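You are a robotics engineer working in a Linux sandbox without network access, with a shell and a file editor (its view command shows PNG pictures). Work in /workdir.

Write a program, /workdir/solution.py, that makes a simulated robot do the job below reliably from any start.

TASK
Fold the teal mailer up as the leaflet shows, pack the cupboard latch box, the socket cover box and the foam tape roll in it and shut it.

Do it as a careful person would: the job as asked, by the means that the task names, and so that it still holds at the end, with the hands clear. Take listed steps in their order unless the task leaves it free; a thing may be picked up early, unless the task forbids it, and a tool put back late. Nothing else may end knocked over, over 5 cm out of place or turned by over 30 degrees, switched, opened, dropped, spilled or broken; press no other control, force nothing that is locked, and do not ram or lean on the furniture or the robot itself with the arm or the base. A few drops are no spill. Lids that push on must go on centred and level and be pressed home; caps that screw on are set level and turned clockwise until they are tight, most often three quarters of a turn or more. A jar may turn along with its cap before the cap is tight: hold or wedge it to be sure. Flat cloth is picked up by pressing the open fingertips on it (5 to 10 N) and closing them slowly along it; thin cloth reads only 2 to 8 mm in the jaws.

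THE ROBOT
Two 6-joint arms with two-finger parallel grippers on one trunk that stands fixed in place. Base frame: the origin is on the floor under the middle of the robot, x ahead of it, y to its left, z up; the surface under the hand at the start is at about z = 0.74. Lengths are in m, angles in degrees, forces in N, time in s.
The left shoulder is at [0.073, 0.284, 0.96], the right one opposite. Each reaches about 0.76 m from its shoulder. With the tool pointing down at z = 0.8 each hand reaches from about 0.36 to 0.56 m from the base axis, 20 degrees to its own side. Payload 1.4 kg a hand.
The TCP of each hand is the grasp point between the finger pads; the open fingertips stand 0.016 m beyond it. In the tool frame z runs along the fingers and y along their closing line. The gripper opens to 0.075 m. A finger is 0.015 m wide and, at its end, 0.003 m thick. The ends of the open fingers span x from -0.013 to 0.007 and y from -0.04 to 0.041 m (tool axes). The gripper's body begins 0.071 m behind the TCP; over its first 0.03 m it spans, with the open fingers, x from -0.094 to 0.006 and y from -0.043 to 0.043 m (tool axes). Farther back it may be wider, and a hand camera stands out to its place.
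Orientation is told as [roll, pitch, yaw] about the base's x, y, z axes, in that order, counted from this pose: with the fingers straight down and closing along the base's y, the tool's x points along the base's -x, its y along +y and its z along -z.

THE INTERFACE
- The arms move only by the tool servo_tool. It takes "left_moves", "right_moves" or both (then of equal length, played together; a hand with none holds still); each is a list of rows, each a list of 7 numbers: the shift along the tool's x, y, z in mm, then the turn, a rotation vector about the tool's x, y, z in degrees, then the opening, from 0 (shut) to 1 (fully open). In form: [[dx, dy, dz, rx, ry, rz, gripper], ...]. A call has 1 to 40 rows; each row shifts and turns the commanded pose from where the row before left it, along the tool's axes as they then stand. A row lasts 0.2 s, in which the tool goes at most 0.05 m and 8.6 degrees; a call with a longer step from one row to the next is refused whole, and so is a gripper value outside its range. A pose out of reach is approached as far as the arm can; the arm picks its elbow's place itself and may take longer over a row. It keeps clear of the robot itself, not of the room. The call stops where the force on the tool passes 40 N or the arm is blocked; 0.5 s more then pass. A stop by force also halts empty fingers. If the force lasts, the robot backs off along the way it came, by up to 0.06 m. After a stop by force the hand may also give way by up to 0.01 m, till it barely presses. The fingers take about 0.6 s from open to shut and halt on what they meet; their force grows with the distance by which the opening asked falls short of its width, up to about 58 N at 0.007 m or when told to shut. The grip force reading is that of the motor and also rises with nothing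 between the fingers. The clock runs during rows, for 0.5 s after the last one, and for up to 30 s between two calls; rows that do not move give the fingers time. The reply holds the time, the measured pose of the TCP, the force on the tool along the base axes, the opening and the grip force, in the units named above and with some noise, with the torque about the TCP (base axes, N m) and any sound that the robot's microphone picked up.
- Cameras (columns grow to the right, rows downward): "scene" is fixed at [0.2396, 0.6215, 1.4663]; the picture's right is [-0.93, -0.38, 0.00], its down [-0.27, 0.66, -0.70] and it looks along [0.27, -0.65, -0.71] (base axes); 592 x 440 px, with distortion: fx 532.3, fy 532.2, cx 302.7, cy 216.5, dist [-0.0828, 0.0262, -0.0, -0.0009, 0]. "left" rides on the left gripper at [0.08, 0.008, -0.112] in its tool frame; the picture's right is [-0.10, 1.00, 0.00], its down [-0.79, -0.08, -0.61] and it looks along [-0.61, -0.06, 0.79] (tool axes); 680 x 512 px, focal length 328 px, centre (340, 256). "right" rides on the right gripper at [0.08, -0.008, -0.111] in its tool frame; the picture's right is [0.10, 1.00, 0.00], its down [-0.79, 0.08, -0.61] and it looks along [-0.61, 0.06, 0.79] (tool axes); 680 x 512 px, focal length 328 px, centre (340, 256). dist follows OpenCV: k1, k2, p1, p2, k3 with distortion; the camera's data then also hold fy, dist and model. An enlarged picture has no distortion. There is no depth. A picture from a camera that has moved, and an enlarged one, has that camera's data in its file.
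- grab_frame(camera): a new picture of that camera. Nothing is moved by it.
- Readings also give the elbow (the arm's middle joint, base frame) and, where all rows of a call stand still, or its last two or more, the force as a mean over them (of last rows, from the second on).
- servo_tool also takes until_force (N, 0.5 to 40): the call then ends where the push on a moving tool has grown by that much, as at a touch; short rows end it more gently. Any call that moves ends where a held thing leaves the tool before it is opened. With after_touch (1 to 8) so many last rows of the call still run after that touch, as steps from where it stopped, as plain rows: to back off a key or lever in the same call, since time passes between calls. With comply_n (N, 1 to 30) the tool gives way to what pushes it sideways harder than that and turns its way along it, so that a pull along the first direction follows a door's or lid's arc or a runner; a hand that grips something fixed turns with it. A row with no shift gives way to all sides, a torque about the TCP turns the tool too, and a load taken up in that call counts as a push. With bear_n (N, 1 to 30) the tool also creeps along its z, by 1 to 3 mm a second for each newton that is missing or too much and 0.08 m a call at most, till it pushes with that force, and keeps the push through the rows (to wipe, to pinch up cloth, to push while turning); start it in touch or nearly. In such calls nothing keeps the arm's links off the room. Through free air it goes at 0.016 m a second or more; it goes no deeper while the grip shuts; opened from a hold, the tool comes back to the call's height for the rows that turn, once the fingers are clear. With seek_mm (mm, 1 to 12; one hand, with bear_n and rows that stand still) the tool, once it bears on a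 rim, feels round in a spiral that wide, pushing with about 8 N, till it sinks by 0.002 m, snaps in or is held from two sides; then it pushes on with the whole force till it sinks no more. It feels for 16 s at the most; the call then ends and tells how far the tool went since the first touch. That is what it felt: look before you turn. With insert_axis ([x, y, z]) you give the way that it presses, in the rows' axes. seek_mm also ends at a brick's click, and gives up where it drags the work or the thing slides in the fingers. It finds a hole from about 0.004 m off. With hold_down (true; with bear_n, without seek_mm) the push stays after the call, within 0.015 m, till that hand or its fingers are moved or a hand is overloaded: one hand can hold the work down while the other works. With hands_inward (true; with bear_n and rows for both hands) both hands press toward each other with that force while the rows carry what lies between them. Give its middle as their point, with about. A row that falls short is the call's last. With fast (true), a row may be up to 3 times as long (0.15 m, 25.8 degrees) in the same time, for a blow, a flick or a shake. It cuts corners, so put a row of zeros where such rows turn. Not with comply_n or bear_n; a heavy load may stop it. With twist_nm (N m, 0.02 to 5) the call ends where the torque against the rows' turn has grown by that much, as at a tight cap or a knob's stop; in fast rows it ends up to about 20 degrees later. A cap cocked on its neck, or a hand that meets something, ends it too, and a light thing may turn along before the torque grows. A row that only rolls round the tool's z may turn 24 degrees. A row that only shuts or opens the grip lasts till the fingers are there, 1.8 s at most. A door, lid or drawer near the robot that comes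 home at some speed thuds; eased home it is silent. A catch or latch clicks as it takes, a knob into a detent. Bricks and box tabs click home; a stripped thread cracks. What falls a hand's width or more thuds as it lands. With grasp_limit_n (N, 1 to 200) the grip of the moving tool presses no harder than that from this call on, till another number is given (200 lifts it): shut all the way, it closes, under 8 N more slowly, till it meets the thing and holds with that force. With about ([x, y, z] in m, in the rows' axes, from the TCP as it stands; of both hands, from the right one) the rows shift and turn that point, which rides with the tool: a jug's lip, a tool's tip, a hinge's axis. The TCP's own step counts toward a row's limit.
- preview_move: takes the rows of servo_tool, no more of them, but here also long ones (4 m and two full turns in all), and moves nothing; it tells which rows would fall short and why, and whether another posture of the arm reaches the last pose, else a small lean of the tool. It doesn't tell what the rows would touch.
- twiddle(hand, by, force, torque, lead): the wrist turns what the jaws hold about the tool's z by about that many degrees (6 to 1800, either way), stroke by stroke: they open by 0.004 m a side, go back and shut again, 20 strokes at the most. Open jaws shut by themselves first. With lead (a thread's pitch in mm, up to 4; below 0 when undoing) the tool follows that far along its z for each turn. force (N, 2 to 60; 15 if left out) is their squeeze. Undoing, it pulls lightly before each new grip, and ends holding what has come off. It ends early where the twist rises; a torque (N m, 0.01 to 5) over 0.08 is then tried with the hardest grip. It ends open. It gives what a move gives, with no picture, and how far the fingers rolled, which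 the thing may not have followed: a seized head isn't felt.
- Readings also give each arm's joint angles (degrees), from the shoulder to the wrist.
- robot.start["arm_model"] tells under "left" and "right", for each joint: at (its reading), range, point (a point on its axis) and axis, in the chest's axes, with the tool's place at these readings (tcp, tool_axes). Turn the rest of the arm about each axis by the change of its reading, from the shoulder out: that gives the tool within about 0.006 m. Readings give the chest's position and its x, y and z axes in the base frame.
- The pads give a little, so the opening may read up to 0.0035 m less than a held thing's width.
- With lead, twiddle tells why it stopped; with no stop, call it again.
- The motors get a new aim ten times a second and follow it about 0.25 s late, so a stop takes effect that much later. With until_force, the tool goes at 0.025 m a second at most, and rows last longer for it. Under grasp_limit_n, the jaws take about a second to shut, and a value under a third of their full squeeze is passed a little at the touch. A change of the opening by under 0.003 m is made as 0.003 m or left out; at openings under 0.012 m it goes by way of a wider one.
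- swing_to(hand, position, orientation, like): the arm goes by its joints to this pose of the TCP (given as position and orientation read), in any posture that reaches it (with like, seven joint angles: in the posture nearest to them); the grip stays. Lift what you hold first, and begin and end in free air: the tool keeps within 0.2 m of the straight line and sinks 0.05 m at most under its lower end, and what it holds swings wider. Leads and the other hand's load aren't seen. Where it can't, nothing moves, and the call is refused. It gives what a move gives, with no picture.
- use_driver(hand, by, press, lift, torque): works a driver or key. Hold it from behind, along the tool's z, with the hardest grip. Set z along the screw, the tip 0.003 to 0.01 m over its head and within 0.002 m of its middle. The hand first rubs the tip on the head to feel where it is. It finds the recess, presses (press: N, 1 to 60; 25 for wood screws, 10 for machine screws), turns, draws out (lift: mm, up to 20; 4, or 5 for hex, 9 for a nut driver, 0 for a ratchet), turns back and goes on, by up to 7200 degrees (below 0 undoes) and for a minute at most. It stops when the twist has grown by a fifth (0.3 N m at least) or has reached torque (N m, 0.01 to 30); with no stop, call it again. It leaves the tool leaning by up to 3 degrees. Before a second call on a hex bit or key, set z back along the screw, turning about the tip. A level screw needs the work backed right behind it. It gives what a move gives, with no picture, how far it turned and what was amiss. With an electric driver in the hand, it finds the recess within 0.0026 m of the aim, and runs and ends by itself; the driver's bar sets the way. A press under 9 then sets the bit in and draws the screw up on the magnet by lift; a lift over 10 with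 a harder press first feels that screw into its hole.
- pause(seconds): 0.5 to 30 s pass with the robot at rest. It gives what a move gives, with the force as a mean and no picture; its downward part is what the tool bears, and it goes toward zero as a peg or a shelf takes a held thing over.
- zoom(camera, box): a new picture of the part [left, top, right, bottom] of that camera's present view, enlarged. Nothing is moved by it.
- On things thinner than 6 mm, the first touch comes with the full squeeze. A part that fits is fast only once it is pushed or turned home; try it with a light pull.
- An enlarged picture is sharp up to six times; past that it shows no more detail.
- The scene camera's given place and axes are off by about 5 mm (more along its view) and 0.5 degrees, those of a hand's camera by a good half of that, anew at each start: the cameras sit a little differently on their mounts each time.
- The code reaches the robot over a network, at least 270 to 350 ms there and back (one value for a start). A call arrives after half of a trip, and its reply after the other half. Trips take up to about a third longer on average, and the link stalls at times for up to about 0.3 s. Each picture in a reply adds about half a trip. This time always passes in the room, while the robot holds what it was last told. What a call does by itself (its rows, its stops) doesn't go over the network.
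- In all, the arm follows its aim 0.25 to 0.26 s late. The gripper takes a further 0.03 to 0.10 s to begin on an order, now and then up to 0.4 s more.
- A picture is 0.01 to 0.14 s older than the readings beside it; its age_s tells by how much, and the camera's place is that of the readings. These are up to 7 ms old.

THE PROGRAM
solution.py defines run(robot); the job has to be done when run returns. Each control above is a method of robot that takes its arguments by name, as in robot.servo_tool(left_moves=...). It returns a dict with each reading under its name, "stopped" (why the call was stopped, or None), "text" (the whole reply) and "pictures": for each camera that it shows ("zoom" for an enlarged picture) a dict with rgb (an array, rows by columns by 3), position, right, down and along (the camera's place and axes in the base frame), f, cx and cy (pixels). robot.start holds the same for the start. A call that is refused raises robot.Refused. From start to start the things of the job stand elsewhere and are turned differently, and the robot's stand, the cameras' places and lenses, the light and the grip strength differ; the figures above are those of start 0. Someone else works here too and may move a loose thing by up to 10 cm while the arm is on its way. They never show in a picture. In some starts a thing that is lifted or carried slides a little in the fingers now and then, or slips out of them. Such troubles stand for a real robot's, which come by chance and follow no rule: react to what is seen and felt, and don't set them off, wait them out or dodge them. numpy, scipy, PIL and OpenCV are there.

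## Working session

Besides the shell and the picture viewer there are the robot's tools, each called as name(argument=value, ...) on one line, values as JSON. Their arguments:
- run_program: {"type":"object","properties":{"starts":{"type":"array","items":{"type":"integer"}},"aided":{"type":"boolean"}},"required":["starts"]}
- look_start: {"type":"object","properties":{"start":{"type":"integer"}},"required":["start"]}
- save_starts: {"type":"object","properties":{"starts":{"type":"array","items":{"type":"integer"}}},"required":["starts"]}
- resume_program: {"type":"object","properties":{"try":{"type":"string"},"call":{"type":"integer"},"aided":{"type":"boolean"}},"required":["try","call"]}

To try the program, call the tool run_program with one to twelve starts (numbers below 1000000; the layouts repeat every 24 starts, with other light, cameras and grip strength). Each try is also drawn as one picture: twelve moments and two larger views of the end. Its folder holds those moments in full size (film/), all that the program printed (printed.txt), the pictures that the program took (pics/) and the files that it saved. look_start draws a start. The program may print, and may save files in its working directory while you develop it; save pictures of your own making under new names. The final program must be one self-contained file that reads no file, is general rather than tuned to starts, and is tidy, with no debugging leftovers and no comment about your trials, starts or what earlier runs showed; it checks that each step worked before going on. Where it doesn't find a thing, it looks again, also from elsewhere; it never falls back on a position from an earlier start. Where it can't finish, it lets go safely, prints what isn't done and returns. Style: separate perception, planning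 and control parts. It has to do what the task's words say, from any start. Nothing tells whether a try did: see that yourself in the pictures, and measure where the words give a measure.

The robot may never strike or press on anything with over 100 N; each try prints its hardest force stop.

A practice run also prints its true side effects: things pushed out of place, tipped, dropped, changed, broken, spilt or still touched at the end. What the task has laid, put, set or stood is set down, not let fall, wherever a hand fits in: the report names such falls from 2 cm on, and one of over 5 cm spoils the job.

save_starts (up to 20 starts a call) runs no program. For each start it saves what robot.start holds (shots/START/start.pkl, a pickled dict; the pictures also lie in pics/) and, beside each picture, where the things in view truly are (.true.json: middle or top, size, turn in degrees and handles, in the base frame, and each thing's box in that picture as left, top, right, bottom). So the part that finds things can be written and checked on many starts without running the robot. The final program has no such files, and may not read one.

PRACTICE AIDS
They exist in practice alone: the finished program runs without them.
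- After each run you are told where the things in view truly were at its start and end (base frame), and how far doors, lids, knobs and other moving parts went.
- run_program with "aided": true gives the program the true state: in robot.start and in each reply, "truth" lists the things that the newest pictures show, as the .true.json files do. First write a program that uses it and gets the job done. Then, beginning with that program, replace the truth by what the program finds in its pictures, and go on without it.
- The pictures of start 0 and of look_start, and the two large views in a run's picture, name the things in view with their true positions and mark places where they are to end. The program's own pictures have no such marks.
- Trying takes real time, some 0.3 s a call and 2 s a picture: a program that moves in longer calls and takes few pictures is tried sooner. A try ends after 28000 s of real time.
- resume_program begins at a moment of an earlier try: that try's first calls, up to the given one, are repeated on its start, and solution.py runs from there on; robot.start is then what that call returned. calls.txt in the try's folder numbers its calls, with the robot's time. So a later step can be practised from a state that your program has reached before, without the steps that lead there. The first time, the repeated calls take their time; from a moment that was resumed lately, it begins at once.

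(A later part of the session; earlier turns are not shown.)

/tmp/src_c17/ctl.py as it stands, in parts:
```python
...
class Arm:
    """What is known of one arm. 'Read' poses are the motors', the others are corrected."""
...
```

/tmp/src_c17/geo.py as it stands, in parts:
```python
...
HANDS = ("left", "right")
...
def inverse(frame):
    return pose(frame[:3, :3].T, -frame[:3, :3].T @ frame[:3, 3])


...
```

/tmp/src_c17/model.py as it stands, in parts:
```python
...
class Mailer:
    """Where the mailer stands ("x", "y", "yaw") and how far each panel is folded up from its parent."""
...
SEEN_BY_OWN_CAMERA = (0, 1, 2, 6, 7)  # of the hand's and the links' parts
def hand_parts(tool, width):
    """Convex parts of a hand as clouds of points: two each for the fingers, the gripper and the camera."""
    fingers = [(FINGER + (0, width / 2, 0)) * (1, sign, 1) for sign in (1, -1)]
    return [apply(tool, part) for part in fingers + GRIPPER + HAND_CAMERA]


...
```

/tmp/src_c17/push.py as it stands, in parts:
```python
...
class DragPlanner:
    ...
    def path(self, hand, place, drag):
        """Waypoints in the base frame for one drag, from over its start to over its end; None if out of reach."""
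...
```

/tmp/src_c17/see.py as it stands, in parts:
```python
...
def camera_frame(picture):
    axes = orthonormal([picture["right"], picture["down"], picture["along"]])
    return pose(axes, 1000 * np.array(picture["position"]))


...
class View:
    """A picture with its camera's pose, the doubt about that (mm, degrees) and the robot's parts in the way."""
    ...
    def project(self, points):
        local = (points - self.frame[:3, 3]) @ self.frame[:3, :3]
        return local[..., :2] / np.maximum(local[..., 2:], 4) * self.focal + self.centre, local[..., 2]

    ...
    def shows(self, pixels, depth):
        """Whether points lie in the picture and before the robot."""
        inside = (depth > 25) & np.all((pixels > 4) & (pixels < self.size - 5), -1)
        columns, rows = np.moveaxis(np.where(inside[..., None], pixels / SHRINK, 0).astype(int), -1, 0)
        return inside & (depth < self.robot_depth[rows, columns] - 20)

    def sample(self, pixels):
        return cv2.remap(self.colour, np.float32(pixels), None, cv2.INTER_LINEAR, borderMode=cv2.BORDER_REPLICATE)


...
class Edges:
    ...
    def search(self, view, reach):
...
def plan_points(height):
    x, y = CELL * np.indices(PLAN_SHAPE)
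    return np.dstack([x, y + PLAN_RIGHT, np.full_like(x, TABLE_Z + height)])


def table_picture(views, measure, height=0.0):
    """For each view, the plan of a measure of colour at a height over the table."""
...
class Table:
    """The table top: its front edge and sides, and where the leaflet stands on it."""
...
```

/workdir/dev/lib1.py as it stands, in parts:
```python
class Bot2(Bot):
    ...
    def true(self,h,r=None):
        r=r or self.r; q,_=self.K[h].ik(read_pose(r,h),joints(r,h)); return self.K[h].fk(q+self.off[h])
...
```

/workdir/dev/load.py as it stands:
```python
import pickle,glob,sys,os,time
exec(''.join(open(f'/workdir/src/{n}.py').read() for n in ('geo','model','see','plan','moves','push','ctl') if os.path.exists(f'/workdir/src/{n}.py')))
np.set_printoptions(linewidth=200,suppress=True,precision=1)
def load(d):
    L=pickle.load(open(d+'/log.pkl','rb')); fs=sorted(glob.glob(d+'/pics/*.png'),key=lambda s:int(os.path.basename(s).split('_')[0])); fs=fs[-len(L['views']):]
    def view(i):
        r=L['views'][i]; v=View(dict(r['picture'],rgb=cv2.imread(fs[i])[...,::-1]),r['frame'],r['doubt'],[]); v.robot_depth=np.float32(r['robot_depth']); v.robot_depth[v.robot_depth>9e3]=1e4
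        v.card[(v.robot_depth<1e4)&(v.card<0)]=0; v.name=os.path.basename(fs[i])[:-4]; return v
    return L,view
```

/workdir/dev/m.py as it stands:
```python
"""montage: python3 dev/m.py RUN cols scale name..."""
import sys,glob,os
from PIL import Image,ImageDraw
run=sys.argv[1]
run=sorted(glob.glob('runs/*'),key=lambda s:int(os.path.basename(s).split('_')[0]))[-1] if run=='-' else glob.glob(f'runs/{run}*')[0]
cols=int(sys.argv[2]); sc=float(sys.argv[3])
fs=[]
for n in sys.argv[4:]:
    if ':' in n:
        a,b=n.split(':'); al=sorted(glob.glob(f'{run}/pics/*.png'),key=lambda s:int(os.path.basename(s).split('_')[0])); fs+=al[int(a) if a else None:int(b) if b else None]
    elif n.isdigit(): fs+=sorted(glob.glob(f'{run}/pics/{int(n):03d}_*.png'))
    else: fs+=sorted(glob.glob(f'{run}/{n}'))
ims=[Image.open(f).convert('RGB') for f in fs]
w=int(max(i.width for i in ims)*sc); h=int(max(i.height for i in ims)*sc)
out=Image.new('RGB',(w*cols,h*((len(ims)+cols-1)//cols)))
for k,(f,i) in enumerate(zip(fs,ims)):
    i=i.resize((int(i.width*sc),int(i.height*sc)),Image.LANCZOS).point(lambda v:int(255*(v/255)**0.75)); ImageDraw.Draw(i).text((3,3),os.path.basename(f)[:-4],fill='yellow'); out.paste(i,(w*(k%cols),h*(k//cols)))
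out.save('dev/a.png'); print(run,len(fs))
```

View /workdir/runs/083_start159/film.png

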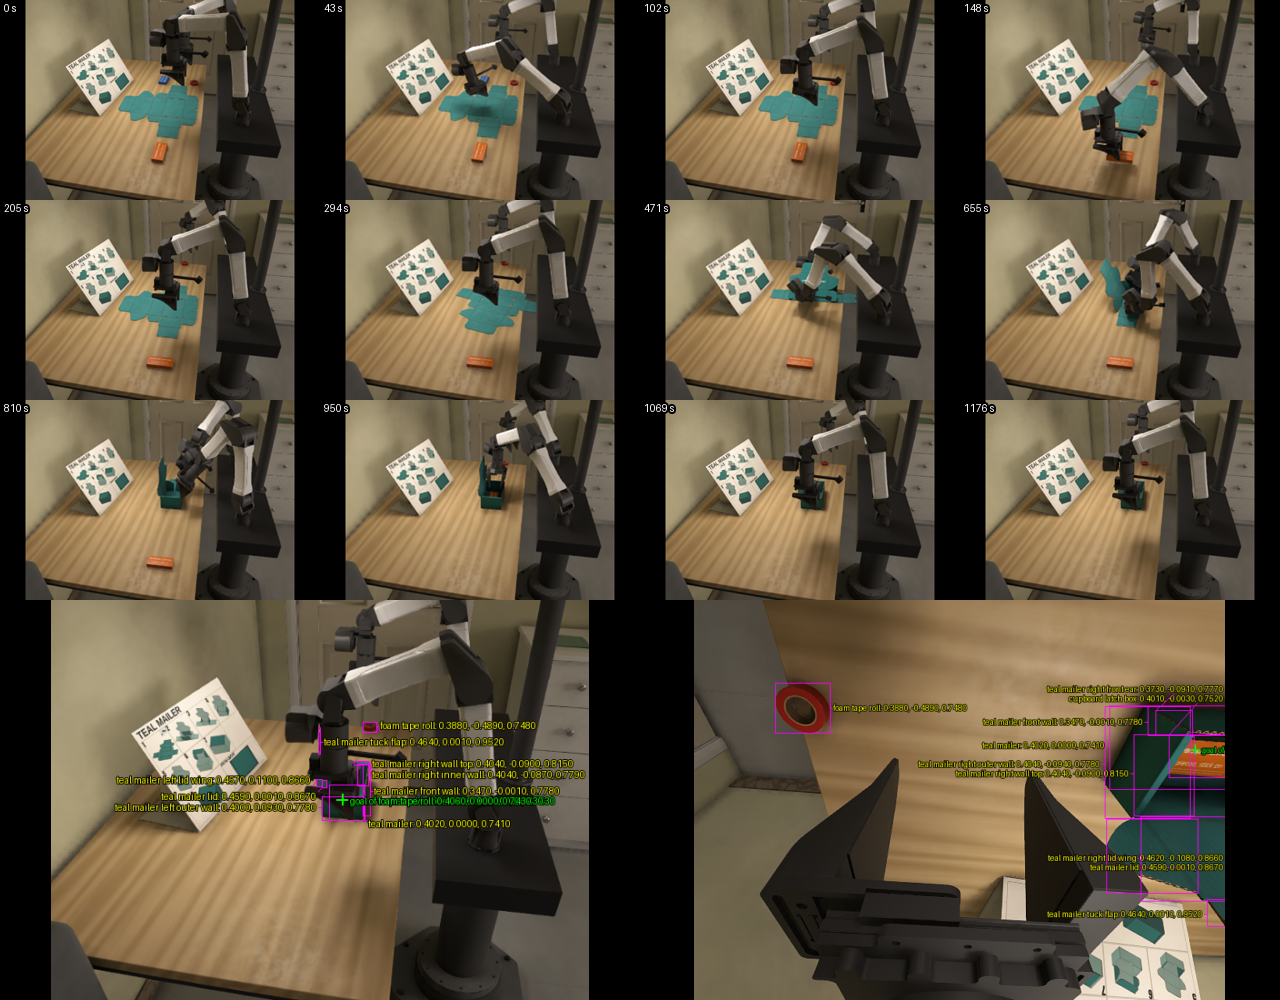

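```bash
cd /workdir; ls runs/083_start159/pics/*.png | sed 's/.*\///' | head -50 | paste -sd' '; grep -n "grab_frame\|zoom" runs/083_start159/calls.txt | head -48 | cut -d: -f2 | paste -sd'|'; sed -n '/^class Table/,/^class /p' src/see.py; sed -n '/^def parking_place/,/^def /p' src/plan.py
```

```text
000_left.png 000_right.png 000_scene.png 005_scene.png 008_left.png 012_left.png 015_left.png 019_left.png 022_left.png 026_left.png 030_left.png 033_left.png 037_left.png 040_left.png 046_right.png 050_right.png 054_right.png 057_right.png 061_right.png 064_right.png 068_right.png 071_right.png 075_right.png 078_right.png 082_scene.png 085_left.png 089_left.png 092_left.png 096_right.png 100_right.png 103_right.png 107_left.png 111_left.png 127_left.png 133_right.png 137_right.png 153_right.png 156_right.png 160_right.png 176_right.png 177_scene.png 180_right.png 183_right.png 187_right.png 190_right.png 195_left.png 199_left.png 202_left.png 205_left.png 208_left.png
5 4.5 s grab_frame|8 8.3 s grab_frame|11 12.7 s grab_frame|14 15.8 s grab_frame|17 19.6 s grab_frame|20 22.9 s grab_frame|23 27.0 s grab_frame|26 36.7 s grab_frame|29 40.5 s grab_frame|32 43.5 s grab_frame|35 47.2 s grab_frame|40 56.7 s grab_frame|43 59.9 s grab_frame|46 64.0 s grab_frame|49 67.5 s grab_frame|52 73.2 s grab_frame|55 76.4 s grab_frame|58 80.5 s grab_frame|61 84.4 s grab_frame|64 89.7 s grab_frame|67 92.9 s grab_frame|70 102.0 s grab_frame|73 104.9 s grab_frame|76 110.4 s grab_frame|79 115.7 s grab_frame|82 118.1 s grab_frame|85 123.5 s grab_frame|88 128.8 s grab_frame|91 133.9 s grab_frame|95 136.8 s grab_frame|109 153.4 s grab_frame|114 158.7 s grab_frame|118 161.5 s grab_frame|132 177.4 s grab_frame|135 182.3 s grab_frame|139 185.2 s grab_frame|153 204.1 s grab_frame|154 204.6 s grab_frame|157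 207.6 s grab_frame|160 213.1 s grab_frame|163 218.4 s grab_frame|166 221.9 s grab_frame|171 226.9 s grab_frame|174 232.5 s grab_frame|177 237.8 s grab_frame|180 241.2 s grab_frame|183 244.5 s grab_frame|184 245.0 s zoom
class Table:
    """The table top: its front edge and sides, and where the leaflet stands on it."""

    def __init__(self, views, blank):
        x, y, _ = np.moveaxis(plan_points(0), -1, 0)
        on_blank = apply(inverse(blank.place), plan_points(0))
        from_card = distances(chart_at(CHART, on_blank[..., 0], on_blank[..., 1]) >= 0)
        plans = table_picture(views, yellowness)
        usual = [np.nanpercentile(np.r_[plan[(15 < from_card) & (from_card < 70)], 0.25], 60) for plan in plans]
        woody = merged(np.clip(plans / np.clip(usual, 0.12, 0.45)[:, None, None], 0, 1.1))
        wood = cv2.morphologyEx(np.uint8(woody > 0.64), cv2.MORPH_OPEN, disc(16)) > 0
        if (wood & (from_card < 90)).sum() < 500:
            raise Trouble("the table top is not to be made out")
        self.front = float(np.percentile(np.where(wood, x, 400).min(0)[np.abs(y[0]) < 420], 30))
        band = (self.front + 40 < x[:, 0]) & (x[:, 0] < self.front + 300)
        self.right, self.left = np.median((y * wood)[band].min(1)), np.median((y * wood)[band].max(1))
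        far_part = (x > 540) & (self.right + 50 < y) & (y < self.left - 50)
        foreign = (woody < 0.45) & np.isfinite(plans).any(0) & (from_card > 12) & far_part
        broad = cv2.morphologyEx(np.uint8(foreign), cv2.MORPH_OPEN, disc(45)) > 0
        self.leaflet = distances(foreign & (distances(broad) < 25))

    def margin(self, points):
        """How far points are inside the table's edges."""
        x, y = points[..., 0], points[..., 1]
        return np.minimum(x - self.front, np.minimum(self.left - y, y - self.right))

    def leaflet_distance(self, points):
        """Distances from the leaflet, which leans back from its foot."""
        return self.leaflet[plan_cells(points)] + 0.4 * np.maximum(0, points[..., 2] - TABLE_Z)
def parking_place(arm, item, grasp, others, room):
    """A free place far to the arm's side, where the thing can be set down with this grasp and taken up squarely."""
    def awkwardness(spot):
        x, y, yaw = spot
        return max(485 - y, (y - 485) / 5) + 0.15 * abs(x - 380) + 40 * abs(cos_sin(yaw)[1])

    for x, y, yaw in sorted(lattice((265, 535, 19), (385, 565, 13), (-180, 150, 12)), key=awkwardness):
        place = on_table(x, y * SIDES[arm.hand], yaw)
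        hull, farther = apply(place, item.hull), shifted(place, (12, 8 * SIDES[arm.hand], 0))
        if (room.table.margin(hull).min() > 22 and not cramp(place @ grasp)
                and all(thing.distance(hull) > (20 if thing is room.mailer else 45) for thing in others)
                and can_grasp(arm, place @ grasp)
                and all(choose_grasp(arm, item, near, others, False) is not None for near in (farther, place))):
            return place
    raise Trouble(f"there is no room to set the {item.name} aside")
```

```bash
cd /workdir; python3 dev/m.py 083_start159 4 0.55 82 96 100 103 133 137 153 156 160 176 180 183
```

```text
runs/083_start159 12
```

View /workdir/dev/a.png

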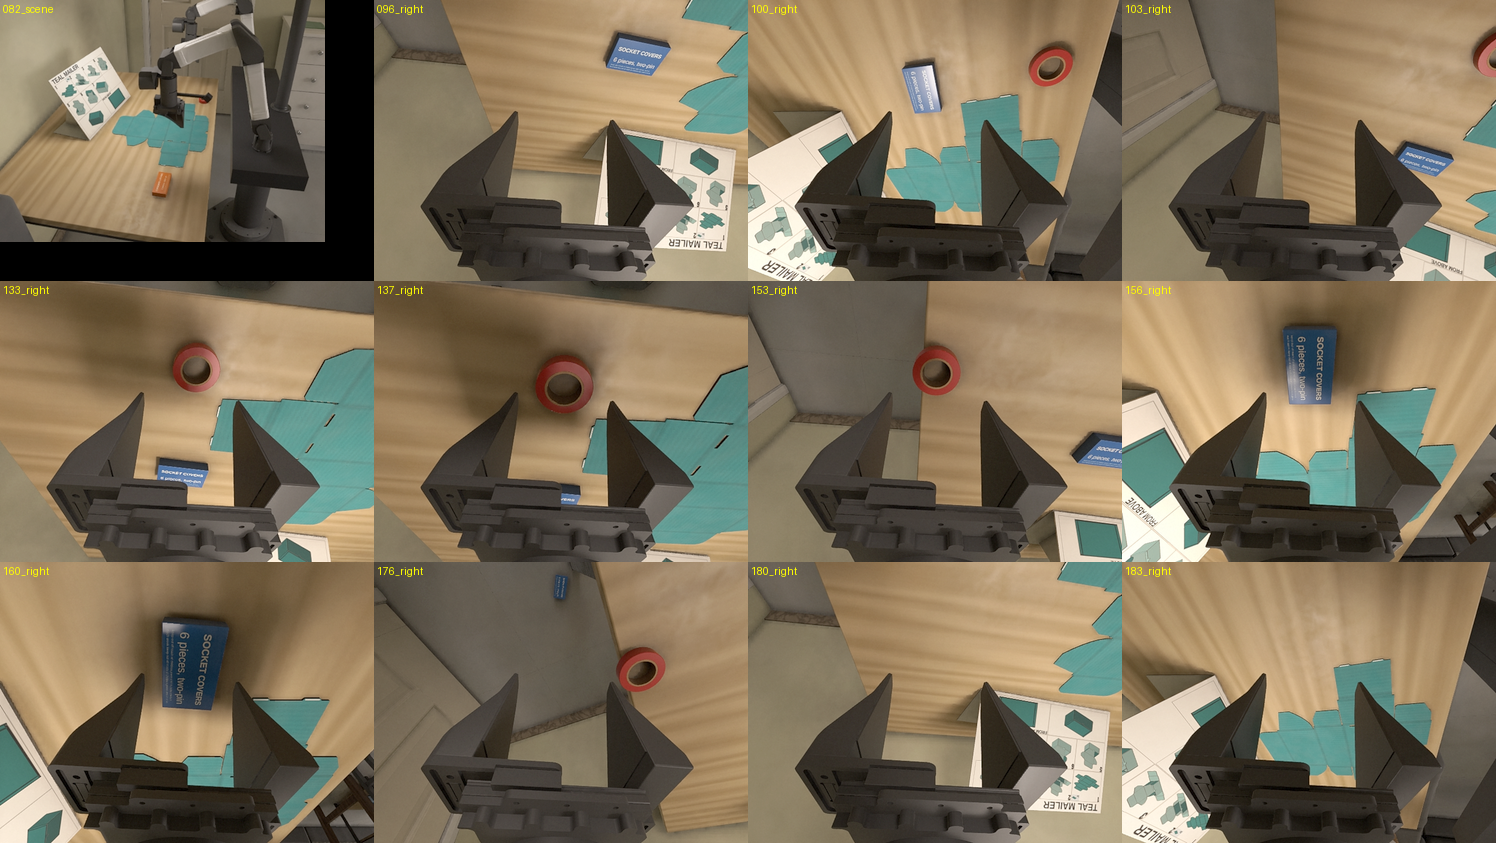

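```bash
cd /workdir; sed -n 1,110p src/see.py; sed -n '/^CELL, PLAN/,/^class Table/p' src/see.py; sed -n '/^def find_item/,$p' src/see.py; cat runs/083_start159/pics/096_right.json
```

```text
# ======================================================================= perception: pictures

SHRINK = 4  # areas are compared on pictures this much smaller


def tealness(colour):
    """Over 0.15 on the mailer's card, about 0 on grey, below 0 on wood."""
    red, green, blue = np.moveaxis(colour, -1, 0)
    mean = (green + blue) / 2
    return (mean - red - 3 * np.maximum(0, blue - 1.2 * green - 4)) / (mean + red + 25)


def camera_frame(picture):
    axes = orthonormal([picture["right"], picture["down"], picture["along"]])
    return pose(axes, 1000 * np.array(picture["position"]))


def nudged(frame, change):
    """A frame shifted, and turned about its own origin, along the base axes."""
    return pose(twist(change)[:3, :3] @ frame[:3, :3], frame[:3, 3] + change[:3])


class View:
    """A picture with its camera's pose, the doubt about that (mm, degrees) and the robot's parts in the way."""

    def __init__(self, picture, frame, doubt, parts):
        self.frame, self.doubt = frame, np.repeat(doubt, 3).astype(float)
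        self.focal, self.centre = picture["f"], np.array([picture["cx"], picture["cy"]]) - 0.5
        rgb = np.ascontiguousarray(picture["rgb"])
        if np.any(picture.get("dist", 0)):
            matrix = np.array([[self.focal, 0, self.centre[0]], [0, self.focal, self.centre[1]], [0, 0, 1]])
            rgb = cv2.undistort(rgb, matrix, np.array(picture["dist"], float))
        self.colour = cv2.GaussianBlur(rgb.astype(np.float32), (0, 0), 0.7)
        self.size = np.array(rgb.shape[1::-1])
        self.small = cv2.resize(self.colour[:self.size[1] // SHRINK * SHRINK, :self.size[0] // SHRINK * SHRINK],
                                tuple(self.size // SHRINK), interpolation=cv2.INTER_AREA)
        self.robot_depth = np.full(self.small.shape[:2], 1e4, np.float32)
        for part in parts:
            pixels, depth = self.project(part)
            if depth.max() > 15:
                mask = cv2.dilate(self.fill([cv2.convexHull(np.float32(pixels[depth > 15]))[:, 0]]), np.ones((3, 3)))
                self.robot_depth[mask > 0] = np.minimum(self.robot_depth[mask > 0], depth.mean())
        teal = tealness(self.small)
        self.card = np.where(teal > 0, np.clip((teal - 0.08) / 0.07, -0.5, 1), np.clip(teal / 0.08 - 0.5, -1, 0))
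        self.card[(self.robot_depth < 1e4) & (self.card < 0)] = 0

    def moved(self, change):
        other = copy.copy(self)
        other.frame = nudged(self.frame, change)
        return other

    def project(self, points):
        local = (points - self.frame[:3, 3]) @ self.frame[:3, :3]
        return local[..., :2] / np.maximum(local[..., 2:], 4) * self.focal + self.centre, local[..., 2]

    def fill(self, outlines):
        """Small mask of outlines given in pixels."""
        mask = np.zeros(self.small.shape[:2], np.uint8)
        for outline in outlines:
            cv2.fillPoly(mask, [np.int32(((outline + 0.5) / SHRINK - 0.5) * 16)], 1, shift=4)
        return mask

    def shows(self, pixels, depth):
        """Whether points lie in the picture and before the robot."""
        inside = (depth > 25) & np.all((pixels > 4) & (pixels < self.size - 5), -1)
        columns, rows = np.moveaxis(np.where(inside[..., None], pixels / SHRINK, 0).astype(int), -1, 0)
        return inside & (depth < self.robot_depth[rows, columns] - 20)

    def sample(self, pixels):
        return cv2.remap(self.colour, np.float32(pixels), None, cv2.INTER_LINEAR, borderMode=cv2.BORDER_REPLICATE)


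def climb(score, start, steps, rounds=3):
    """Pattern search for a maximum; the steps are halved each round."""
    best, value = np.array(start, float), score(np.array(start, float))
    for halvings in range(rounds):
        moves = [sign * move / 2 ** halvings for move in np.diag(steps) for sign in (1, -1)]
        for _ in range(12):
            before = value
            for move in moves:
                tried = score(best + move)
                if tried > value:
                    best, value = best + move, tried
            if value == before:
                break
    return best, value


# ======================================================================= perception: the mailer


class Outline:
    """Points along the panels' borders on the flat blank."""

    SPACING = 5.0

    def __init__(self):
        rows = []
        for index, panel in enumerate(PANELS.values()):
            corners = np.array(panel[3], float)
            sense = np.sign(cv2.contourArea(np.float32(corners), oriented=True))
            for a, b in zip(corners, np.roll(corners, -1, 0)):
                count = max(1, round(np.linalg.norm(b - a) / self.SPACING))
                out = sense * unit([b[1] - a[1], a[0] - b[0]])
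                rows += [(index, *(a + (b - a) * (k + 0.5) / count), *out) for k in range(count)]
        rows = np.array(rows)
        self.panel, self.points, self.out = rows[:, 0].astype(int), rows[:, 1:3], np.pad(rows[:, 3:], ((0, 0), (0, 1)))
        beyond = chart_at(CHART, *(self.points + 1.6 * rows[:, 3:]).T)
CELL, PLAN_RIGHT, PLAN_SHAPE = 4.0, -700.0, (225, 350)  # plans of the table: rows run along x, columns along y


def plan_points(height):
    x, y = CELL * np.indices(PLAN_SHAPE)
    return np.dstack([x, y + PLAN_RIGHT, np.full_like(x, TABLE_Z + height)])


def table_picture(views, measure, height=0.0):
    """For each view, the plan of a measure of colour at a height over the table."""
    points, plans = plan_points(height), []
    for view in views:
        pixels, depth = view.project(points)
        plans.append(np.where(view.shows(pixels, depth), measure(view.sample(pixels)), np.nan))
    return np.array(plans)


def merged(plans):
    return np.nansum(plans, 0) / np.maximum(1, np.isfinite(plans).sum(0))


def best_match(plan, outlines, yaws):
    """(score, x, y, yaw) of the place at which a flat shape covers most of a plan."""
    half = int(max(np.abs(outline).max() for outline in outlines) * 1.2 / CELL) + 2
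    padded, best = np.pad(np.float32(plan), half), []
    for yaw in yaws:
        stencil = np.zeros((2 * half + 1,) * 2, np.float32)
        for outline in outlines:
            corners = (outline @ turn("z", yaw)[:2, :2].T)[:, ::-1] / CELL + half
            cv2.fillPoly(stencil, [np.int32(16 * corners)], 1, shift=4)
        _, score, _, (column, row) = cv2.minMaxLoc(cv2.matchTemplate(padded, stencil, cv2.TM_CCORR))
        best.append((score / stencil.sum(), row * CELL, column * CELL + PLAN_RIGHT, yaw))
    return max(best)


def find_blank(views):
    """The flat blank, wherever it lies in these views, or None."""
    plans = table_picture(views, lambda colour: np.clip((tealness(colour) - 0.03) / 0.12, -1, 1))
    score, *place = best_match(merged(plans), [np.array(panel[3]) for panel in PANELS.values()], range(-180, 180, 5))
    return Mailer(place) if score > 0.35 else None


FLAT_DOUBT = np.r_[10, 10, 5, np.full(len(PANELS) - 1, 0.01)]


def locate_camera(view, blank):
    """Pose of a poorly known camera from its view of the flat blank, with its covariance; None if unsure."""
    across = view.frame[:3, :2]
    turns = max((np.r_[0, 0, 0, across @ pair] for pair in lattice((-15, 15, 11), (-15, 15, 11))),
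                key=lambda change: area_score(blank, view.moved(change)))
    view = view.moved(climb(lambda change: area_score(blank, view.moved(change)), turns, (8, 8, 8, 2, 2, 2), 2)[0])
    view.doubt = np.repeat((30.0, 6.0), 3)
    fit = Fit([view], blank, FLAT_DOUBT / 1000, reaches=(20, 14, 10, 6, 4, 3, 3))
    found, expected = fit.hits()
    return (fit.views[0].frame, fit.covariance[-6:, -6:]) if found > max(40, 0.6 * expected) else None


def calibrate(shots, blank):
    """The blank's true place, each camera's errors (joint offsets, shift of its arm, mount), and each shot's misfit.

    A shot is: camera, its pose for given offsets and shift, its pose and covariance as located against the blank.
    """
    cameras = sorted({shot[0] for shot in shots})
    floor = np.diag(np.repeat((0.7, 0.17), 3) ** 2)
    weights = [np.linalg.cholesky(np.linalg.inv(shot[3] + floor)).T for shot in shots]
    doubts = [(0.6, 3, 4, 6, 0.5) if name == "scene" else (0.6, 3, 4, 2.5, 0.25) for name in cameras]
    doubt = np.r_[30, 30, 3, np.repeat(doubts, 3)]

    def unpack(values):
        parts = values[3:].reshape(-1, 15)
        errors = {name: (part[:6], part[6:9], twist(part[9:])) for name, part in zip(cameras, parts)}
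        return on_table(*(blank.values[:3] + values[:3])), errors

    def misfits(values):
        place, errors = unpack(values)
        rows = []
        for (name, pose_for, located, _), weight in zip(shots, weights):
            seen, read = place @ inverse(blank.place) @ located, pose_for(*errors[name][:2]) @ errors[name][2]
            rows.append(weight @ np.r_[seen[:3, 3] - read[:3, 3], rotation_vector(seen[:3, :3] @ read[:3, :3].T)])
        return np.array(rows)

    def residuals(values):
        rows = misfits(values)
        return np.r_[(rows / (1 + (rows ** 2).mean(1, keepdims=True) / 2) ** 0.35).ravel(), values / doubt]

    values = least_squares(residuals, np.zeros(len(doubt)), x_scale=doubt, max_nfev=25).x
    return (*unpack(values), np.sqrt((misfits(values) ** 2).mean(1)))


# ======================================================================= perception: the things and the table


def yellowness(colour):
    return (colour[..., 0] - colour[..., 2]) / (colour[..., 0] + colour[..., 2] + 20)


def likeness(item, colour):
    """+1 on the thing's colour, -1 on wood and card, 0 on white, grey and black."""
    red, green, blue = np.moveaxis(colour, -1, 0)
    top = np.maximum(np.maximum(red, green), blue)
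    warmth = (1.5 * (red - green) - 0.5 * (red - blue)) / (top + 6)
    yellow = (green - blue) / np.maximum(red - blue, 10)
    measure = {"orange": np.minimum((warmth - 0.155) / 0.07, (yellow - 0.2) / 0.06),
               "red": np.minimum((warmth - 0.23) / 0.08, (0.24 - yellow) / 0.06),
               "blue": ((blue - green) / (top + 20) - 0.1) / 0.06}[item.colour]
    ground = np.clip(np.maximum(yellowness(colour) - 0.06, tealness(colour) - 0.05) / 0.1, 0, 1)
    return np.clip(measure, -ground, 1)


def find_item(item, views, where, level=0.0):
    """Place of a thing that lies at a level over the table within a mask of the plan, or None."""
    plans = np.maximum(0, table_picture(views, lambda colour: likeness(item, colour), level + item.size[2]))
    plans -= np.maximum(0, [cv2.blur(np.nan_to_num(plan), (61, 61)) - 0.1 for plan in plans]) * 2
    plan = np.nansum(plans, 0) / np.sqrt(np.maximum(1, np.isfinite(plans).sum(0)))
    score, *place = best_match(plan * where, [item.top], [0] if item.round else range(0, 180, 10))
    return shifted(on_table(*place), (0, 0, level)) if score > 0.27 else None


def fit_item(item, view, place):
    """A thing's place, sharpened in a near view."""
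    colours = likeness(item, view.small) * (view.robot_depth == 1e4)

    def moved(values):
        return place @ pose(turn("z", values[2]), (*values[:2], 0))

    def outline(values):
        pixels = cv2.convexHull(np.float32(view.project(apply(moved(values), item.hull))[0]))[:, 0]
        return view.fill([pixels])

    best, _ = climb(lambda values: (outline(values) * colours).sum(), (0, 0, 0), (4, 4, 0 if item.round else 4), 4)
    return moved(best)


def plan_cells(points):
    """Rows and columns of the plan for points of the base frame."""
    return (np.clip(points[..., 0] / CELL + 0.5, 0, PLAN_SHAPE[0] - 1).astype(int),
            np.clip((points[..., 1] - PLAN_RIGHT) / CELL + 0.5, 0, PLAN_SHAPE[1] - 1).astype(int))


def disc(radius):
    return cv2.getStructuringElement(cv2.MORPH_ELLIPSE, (2 * round(radius / CELL) + 1,) * 2)


def distances(mask):
    """Plan of the distance from a mask."""
    return CELL * np.minimum(200, cv2.distanceTransform(np.uint8(~mask), cv2.DIST_L2, 3))


class Table:
def find_item(item, views, where, level=0.0):
    """Place of a thing that lies at a level over the table within a mask of the plan, or None."""
    plans = np.maximum(0, table_picture(views, lambda colour: likeness(item, colour), level + item.size[2]))
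    plans -= np.maximum(0, [cv2.blur(np.nan_to_num(plan), (61, 61)) - 0.1 for plan in plans]) * 2
    plan = np.nansum(plans, 0) / np.sqrt(np.maximum(1, np.isfinite(plans).sum(0)))
    score, *place = best_match(plan * where, [item.top], [0] if item.round else range(0, 180, 10))
    return shifted(on_table(*place), (0, 0, level)) if score > 0.27 else None


def fit_item(item, view, place):
    """A thing's place, sharpened in a near view."""
    colours = likeness(item, view.small) * (view.robot_depth == 1e4)

    def moved(values):
        return place @ pose(turn("z", values[2]), (*values[:2], 0))

    def outline(values):
        pixels = cv2.convexHull(np.float32(view.project(apply(moved(values), item.hull))[0]))[:, 0]
        return view.fill([pixels])

    best, _ = climb(lambda values: (outline(values) * colours).sum(), (0, 0, 0), (4, 4, 0 if item.round else 4), 4)
    return moved(best)


def plan_cells(points):
    """Rows and columns of the plan for points of the base frame."""
    return (np.clip(points[..., 0] / CELL + 0.5, 0, PLAN_SHAPE[0] - 1).astype(int),
            np.clip((points[..., 1] - PLAN_RIGHT) / CELL + 0.5, 0, PLAN_SHAPE[1] - 1).astype(int))


def disc(radius):
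    return cv2.getStructuringElement(cv2.MORPH_ELLIPSE, (2 * round(radius / CELL) + 1,) * 2)


def distances(mask):
    """Plan of the distance from a mask."""
    return CELL * np.minimum(200, cv2.distanceTransform(np.uint8(~mask), cv2.DIST_L2, 3))


class Table:
    """The table top: its front edge and sides, and where the leaflet stands on it."""

    def __init__(self, views, blank):
        x, y, _ = np.moveaxis(plan_points(0), -1, 0)
        on_blank = apply(inverse(blank.place), plan_points(0))
        from_card = distances(chart_at(CHART, on_blank[..., 0], on_blank[..., 1]) >= 0)
        plans = table_picture(views, yellowness)
        usual = [np.nanpercentile(np.r_[plan[(15 < from_card) & (from_card < 70)], 0.25], 60) for plan in plans]
        woody = merged(np.clip(plans / np.clip(usual, 0.12, 0.45)[:, None, None], 0, 1.1))
        wood = cv2.morphologyEx(np.uint8(woody > 0.64), cv2.MORPH_OPEN, disc(16)) > 0
        if (wood & (from_card < 90)).sum() < 500:
            raise Trouble("the table top is not to be made out")
        self.front = float(np.percentile(np.where(wood, x, 400).min(0)[np.abs(y[0]) < 420], 30))
        band = (self.front + 40 < x[:, 0]) & (x[:, 0] < self.front + 300)
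        self.right, self.left = np.median((y * wood)[band].min(1)), np.median((y * wood)[band].max(1))
        far_part = (x > 540) & (self.right + 50 < y) & (y < self.left - 50)
        foreign = (woody < 0.45) & np.isfinite(plans).any(0) & (from_card > 12) & far_part
        broad = cv2.morphologyEx(np.uint8(foreign), cv2.MORPH_OPEN, disc(45)) > 0
        self.leaflet = distances(foreign & (distances(broad) < 25))

    def margin(self, points):
        """How far points are inside the table's edges."""
        x, y = points[..., 0], points[..., 1]
        return np.minimum(x - self.front, np.minimum(self.left - y, y - self.right))

    def leaflet_distance(self, points):
        """Distances from the leaflet, which leans back from its foot."""
        return self.leaflet[plan_cells(points)] + 0.4 * np.maximum(0, points[..., 2] - TABLE_Z)
{"position": [0.329, -0.3323, 1.0286], "right": [-0.0404, 0.9991, -0.0115], "down": [0.5493, 0.0319, 0.835], "along": [0.8346, 0.0274, -0.5501], "f": 327.7, "cx": 340.0, "cy": 256.0, "age_s": 0.044}
```

```bash
cd /workdir; cat > /tmp/tb0.py <<'E'
exec(open('/workdir/dev/load.py').read())
import json
d='/workdir/runs/083_start159/pics/'
views=[]
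for n in '082_scene 085_left 089_left 092_left 096_right 100_right 103_right'.split():
    p=json.load(open(d+n+'.json')); p['rgb']=cv2.imread(d+n+'.png')[...,::-1]
    views.append(View(p,camera_frame(p),(1,1),[]))
blank=Mailer([385,77,0])
t=Table(views,blank); print(t.front,t.right,t.left)
ims=[]
plans=table_picture(views,yellowness)
for v,pl in zip(views,plans):
    px,de=v.project(plan_points(0)); rgb=v.sample(px)*v.shows(px,de)[...,None]
    ims.append(np.vstack([rgb[::-1,::-1,::-1],np.dstack([np.clip(np.nan_to_num(pl)*600,0,255)]*3)[::-1,::-1]]))
im=np.vstack([np.hstack(ims[:4]),np.hstack(ims[4:]+[ims[0]*0])])
cv2.imwrite('dev/a.png',im)
E
python3 /tmp/tb0.py; grep -l . runs/*/log.pkl | wc -l
```

```text
224.0 -508.0 684.0
117[ WARN:0@0.710] global loadsave.cpp:1063 imwrite_ Unsupported depth image for selected encoder is fallbacked to CV_8U.
```

View /workdir/dev/a.png

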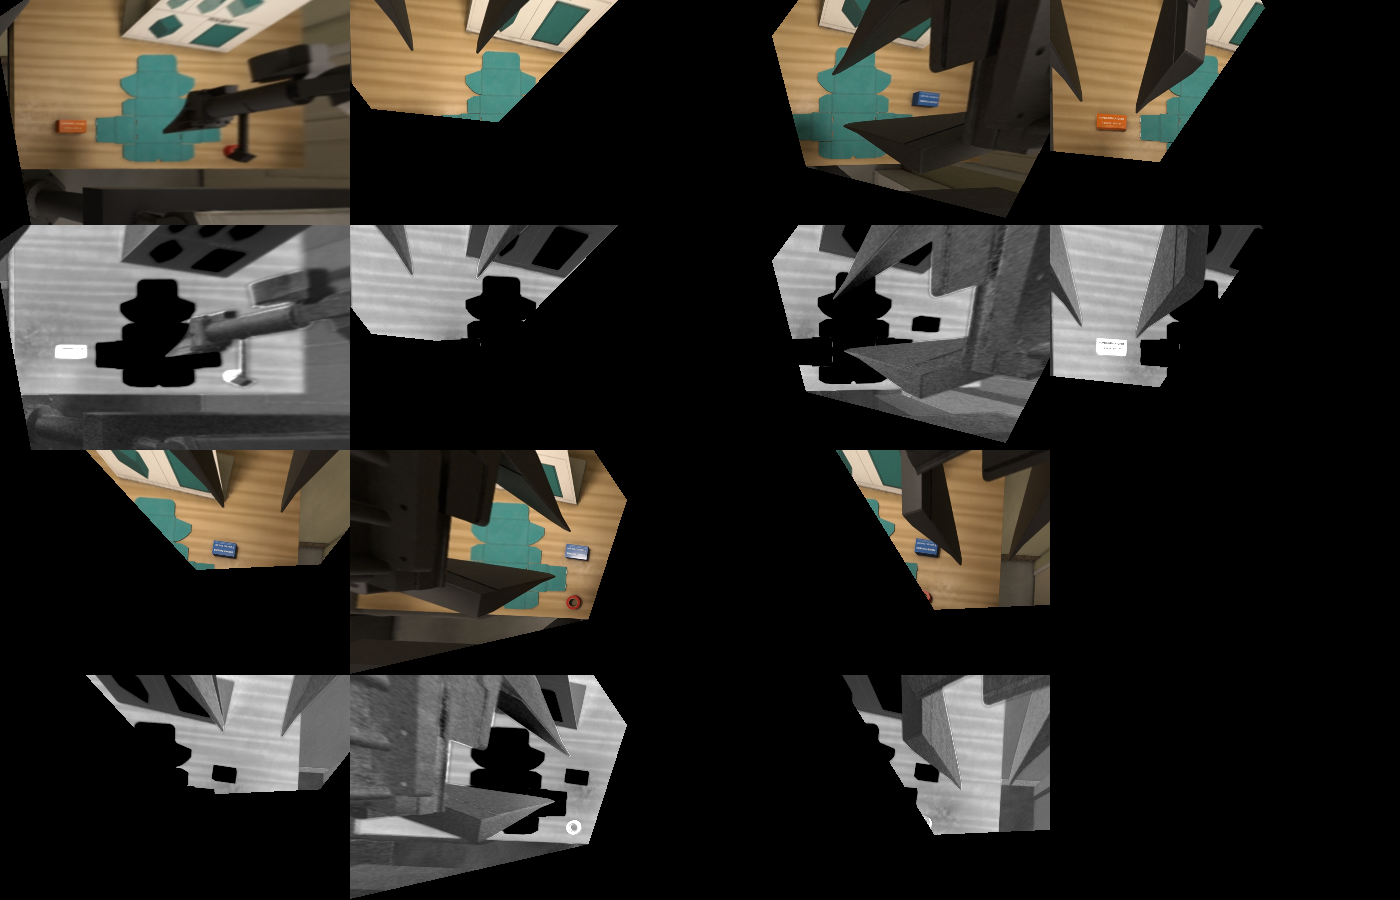

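```bash
cd /workdir; cat > /tmp/tb1.py <<'E'
exec(open('/workdir/dev/load.py').read())
import json,re
out={}
st0=pickle.load(open('/workdir/shots/0/start.pkl','rb'))
CAM={h:Arm(st0,h).camera for h in HANDS}
for d in sorted(glob.glob('/workdir/runs/*')):
    m=re.search(r'(\d+)_start(\d+)$',d)
    if not m: continue
    run,st=int(m[1]),int(m[2])
    fs=sorted(glob.glob(d+'/pics/*.png'),key=lambda s:int(os.path.basename(s).split('_')[0]))
    names=[os.path.basename(f).split('_')[1][:-4] for f in fs]
    want=['scene']+['left']*3+['right']*3
    idx=[i for i in range(10,min(45,len(names))) if names[i:i+7]==want]
    if not idx: continue
    i=idx[0]
    try:
        L,view=load(d); off=len(fs)-len(L['views']); views=[view(k-off) for k in range(i,i+7)]; cal=True
    except Exception as e:
        views=[]; cal=False
        for f,n in zip(fs[i:i+7],want):
            p=json.load(open(f[:-4]+'.json')); p['rgb']=cv2.imread(f)[...,::-1]; fr=camera_frame(p)
            parts=[] if n=='scene' else [q for k,q in enumerate(hand_parts(fr@inverse(CAM[n]),75)) if k in SEEN_BY_OWN_CAMERA]
            views.append(View(p,fr,(1,1),parts))
    t=json.load(open(f'/workdir/shots/{st%24}/pics/000_scene.true.json')); t={x['name']:x for x in (t if isinstance(t,list) else t['things'])}['teal mailer']
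    out[run,st]=dict(cal=cal,views=views,blank=[t['centre'][0]*1000,t['centre'][1]*1000,t['yaw']+90])
    for v in views: v.colour=np.uint8(v.colour+0.5)
pickle.dump(out,open('/tmp/tables.pkl','wb')); print(len(out),sum(v['cal'] for v in out.values()),len({k[1] for k in out}))
E
time python3 /tmp/tb1.py; ls -la /tmp/tables.pkl; free -g
cat > /tmp/tb2.py <<'E'
exec(open('/workdir/dev/load.py').read())
D=pickle.load(open('/tmp/tables.pkl','rb')); R={}
for (run,st),e in D.items():
    for v in e['views']: v.colour=np.float32(v.colour)
    try: t=Table(e['views'],Mailer(e['blank'])); s=f"{st}{'' if e['cal'] else '*'}:{t.front:.0f},{t.right:.0f},{t.left:.0f}"
    except Trouble: s=f'{st}:X'
    for v in e['views']: v.colour=None
    R.setdefault(st%24,{})[st]=s
for k in sorted(R): print(k,' '.join(R[k].values()))
E
python3 /tmp/tb2.py
```

```text
126 102 87
-rw-r--r-- 1 agent agent 1258630432 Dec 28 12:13 /tmp/tables.pkl
               total        used        free      shared  buff/cache   available
Mem:               3           0           2           0           1           3
Swap:              0           0           0
0 0:184,-660,500 72:184,-656,500 144:184,-656,500
1 1:280,-616,548 25:284,-612,548 121*:288,-612,552 145:282,-612,548
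2 2:328,-604,548 26:332,-604,548 146:332,-608,548
3 3:232,-656,500 75:232,-660,500 147:232,-656,496
4 4:232,-604,548 28:232,-604,548 52:232,-604,548 76:232,-600,548 148:232,-604,548
5 5:280,-560,596 125*:276,-410,596 149:280,-560,596
6 6:224,-612,548 30:232,-608,548 126*:232,-596,548 150:232,-608,548
7 7:176,-656,500 79:184,-656,500 151:182,-656,500
8 8:232,-612,552 56:236,-608,552 128*:232,-600,544 152:232,-612,548
9 9:232,-556,600 33:232,-556,600 57:232,-532,596 129*:232,-564,588 153:228,-556,600
10 10:232,-608,552 34:232,-608,548 130*:240,-600,544 154*:232,-600,524
11 11:236,-560,596 83:212,-560,600 155*:272,-700,568
12 12:332,-604,544 36:332,-608,544 60:328,-608,548 132:328,-608,548 156*:324,-632,540
13 13:184,-612,552 133:228,-608,552 157*:180,-698,548
14 14:184,-656,500 38:184,-660,500 62:188,-656,496 86:184,-544,496 158*:236,-630,488
15 15:232,-508,648 87:232,-504,648 159*:224,-520,684
16 16:180,-508,644 136*:172,-496,494 160*:224,-500,660
17 17:184,-604,552 41:188,-608,548 65:180,-606,548 89:188,-608,548 161*:188,-608,552
18 18:280,-700,446 42:280,-700,448 138*:284,-700,426 162*:288,-700,444
19 19:232,-560,596 91:236,-560,600 163*:220,-700,600
20 20:228,-668,496 44:232,-656,496 92:232,-660,500 164*:236,-604,496
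21 21:184,-560,596 141*:176,-544,600 165*:188,-544,600
22 22:184,-608,548 46:184,-604,548 142*:184,-608,544
23 23:184,-508,648 95:184,-508,644
real	0m29.731s
user	0m23.159s
sys	0m6.089s
```

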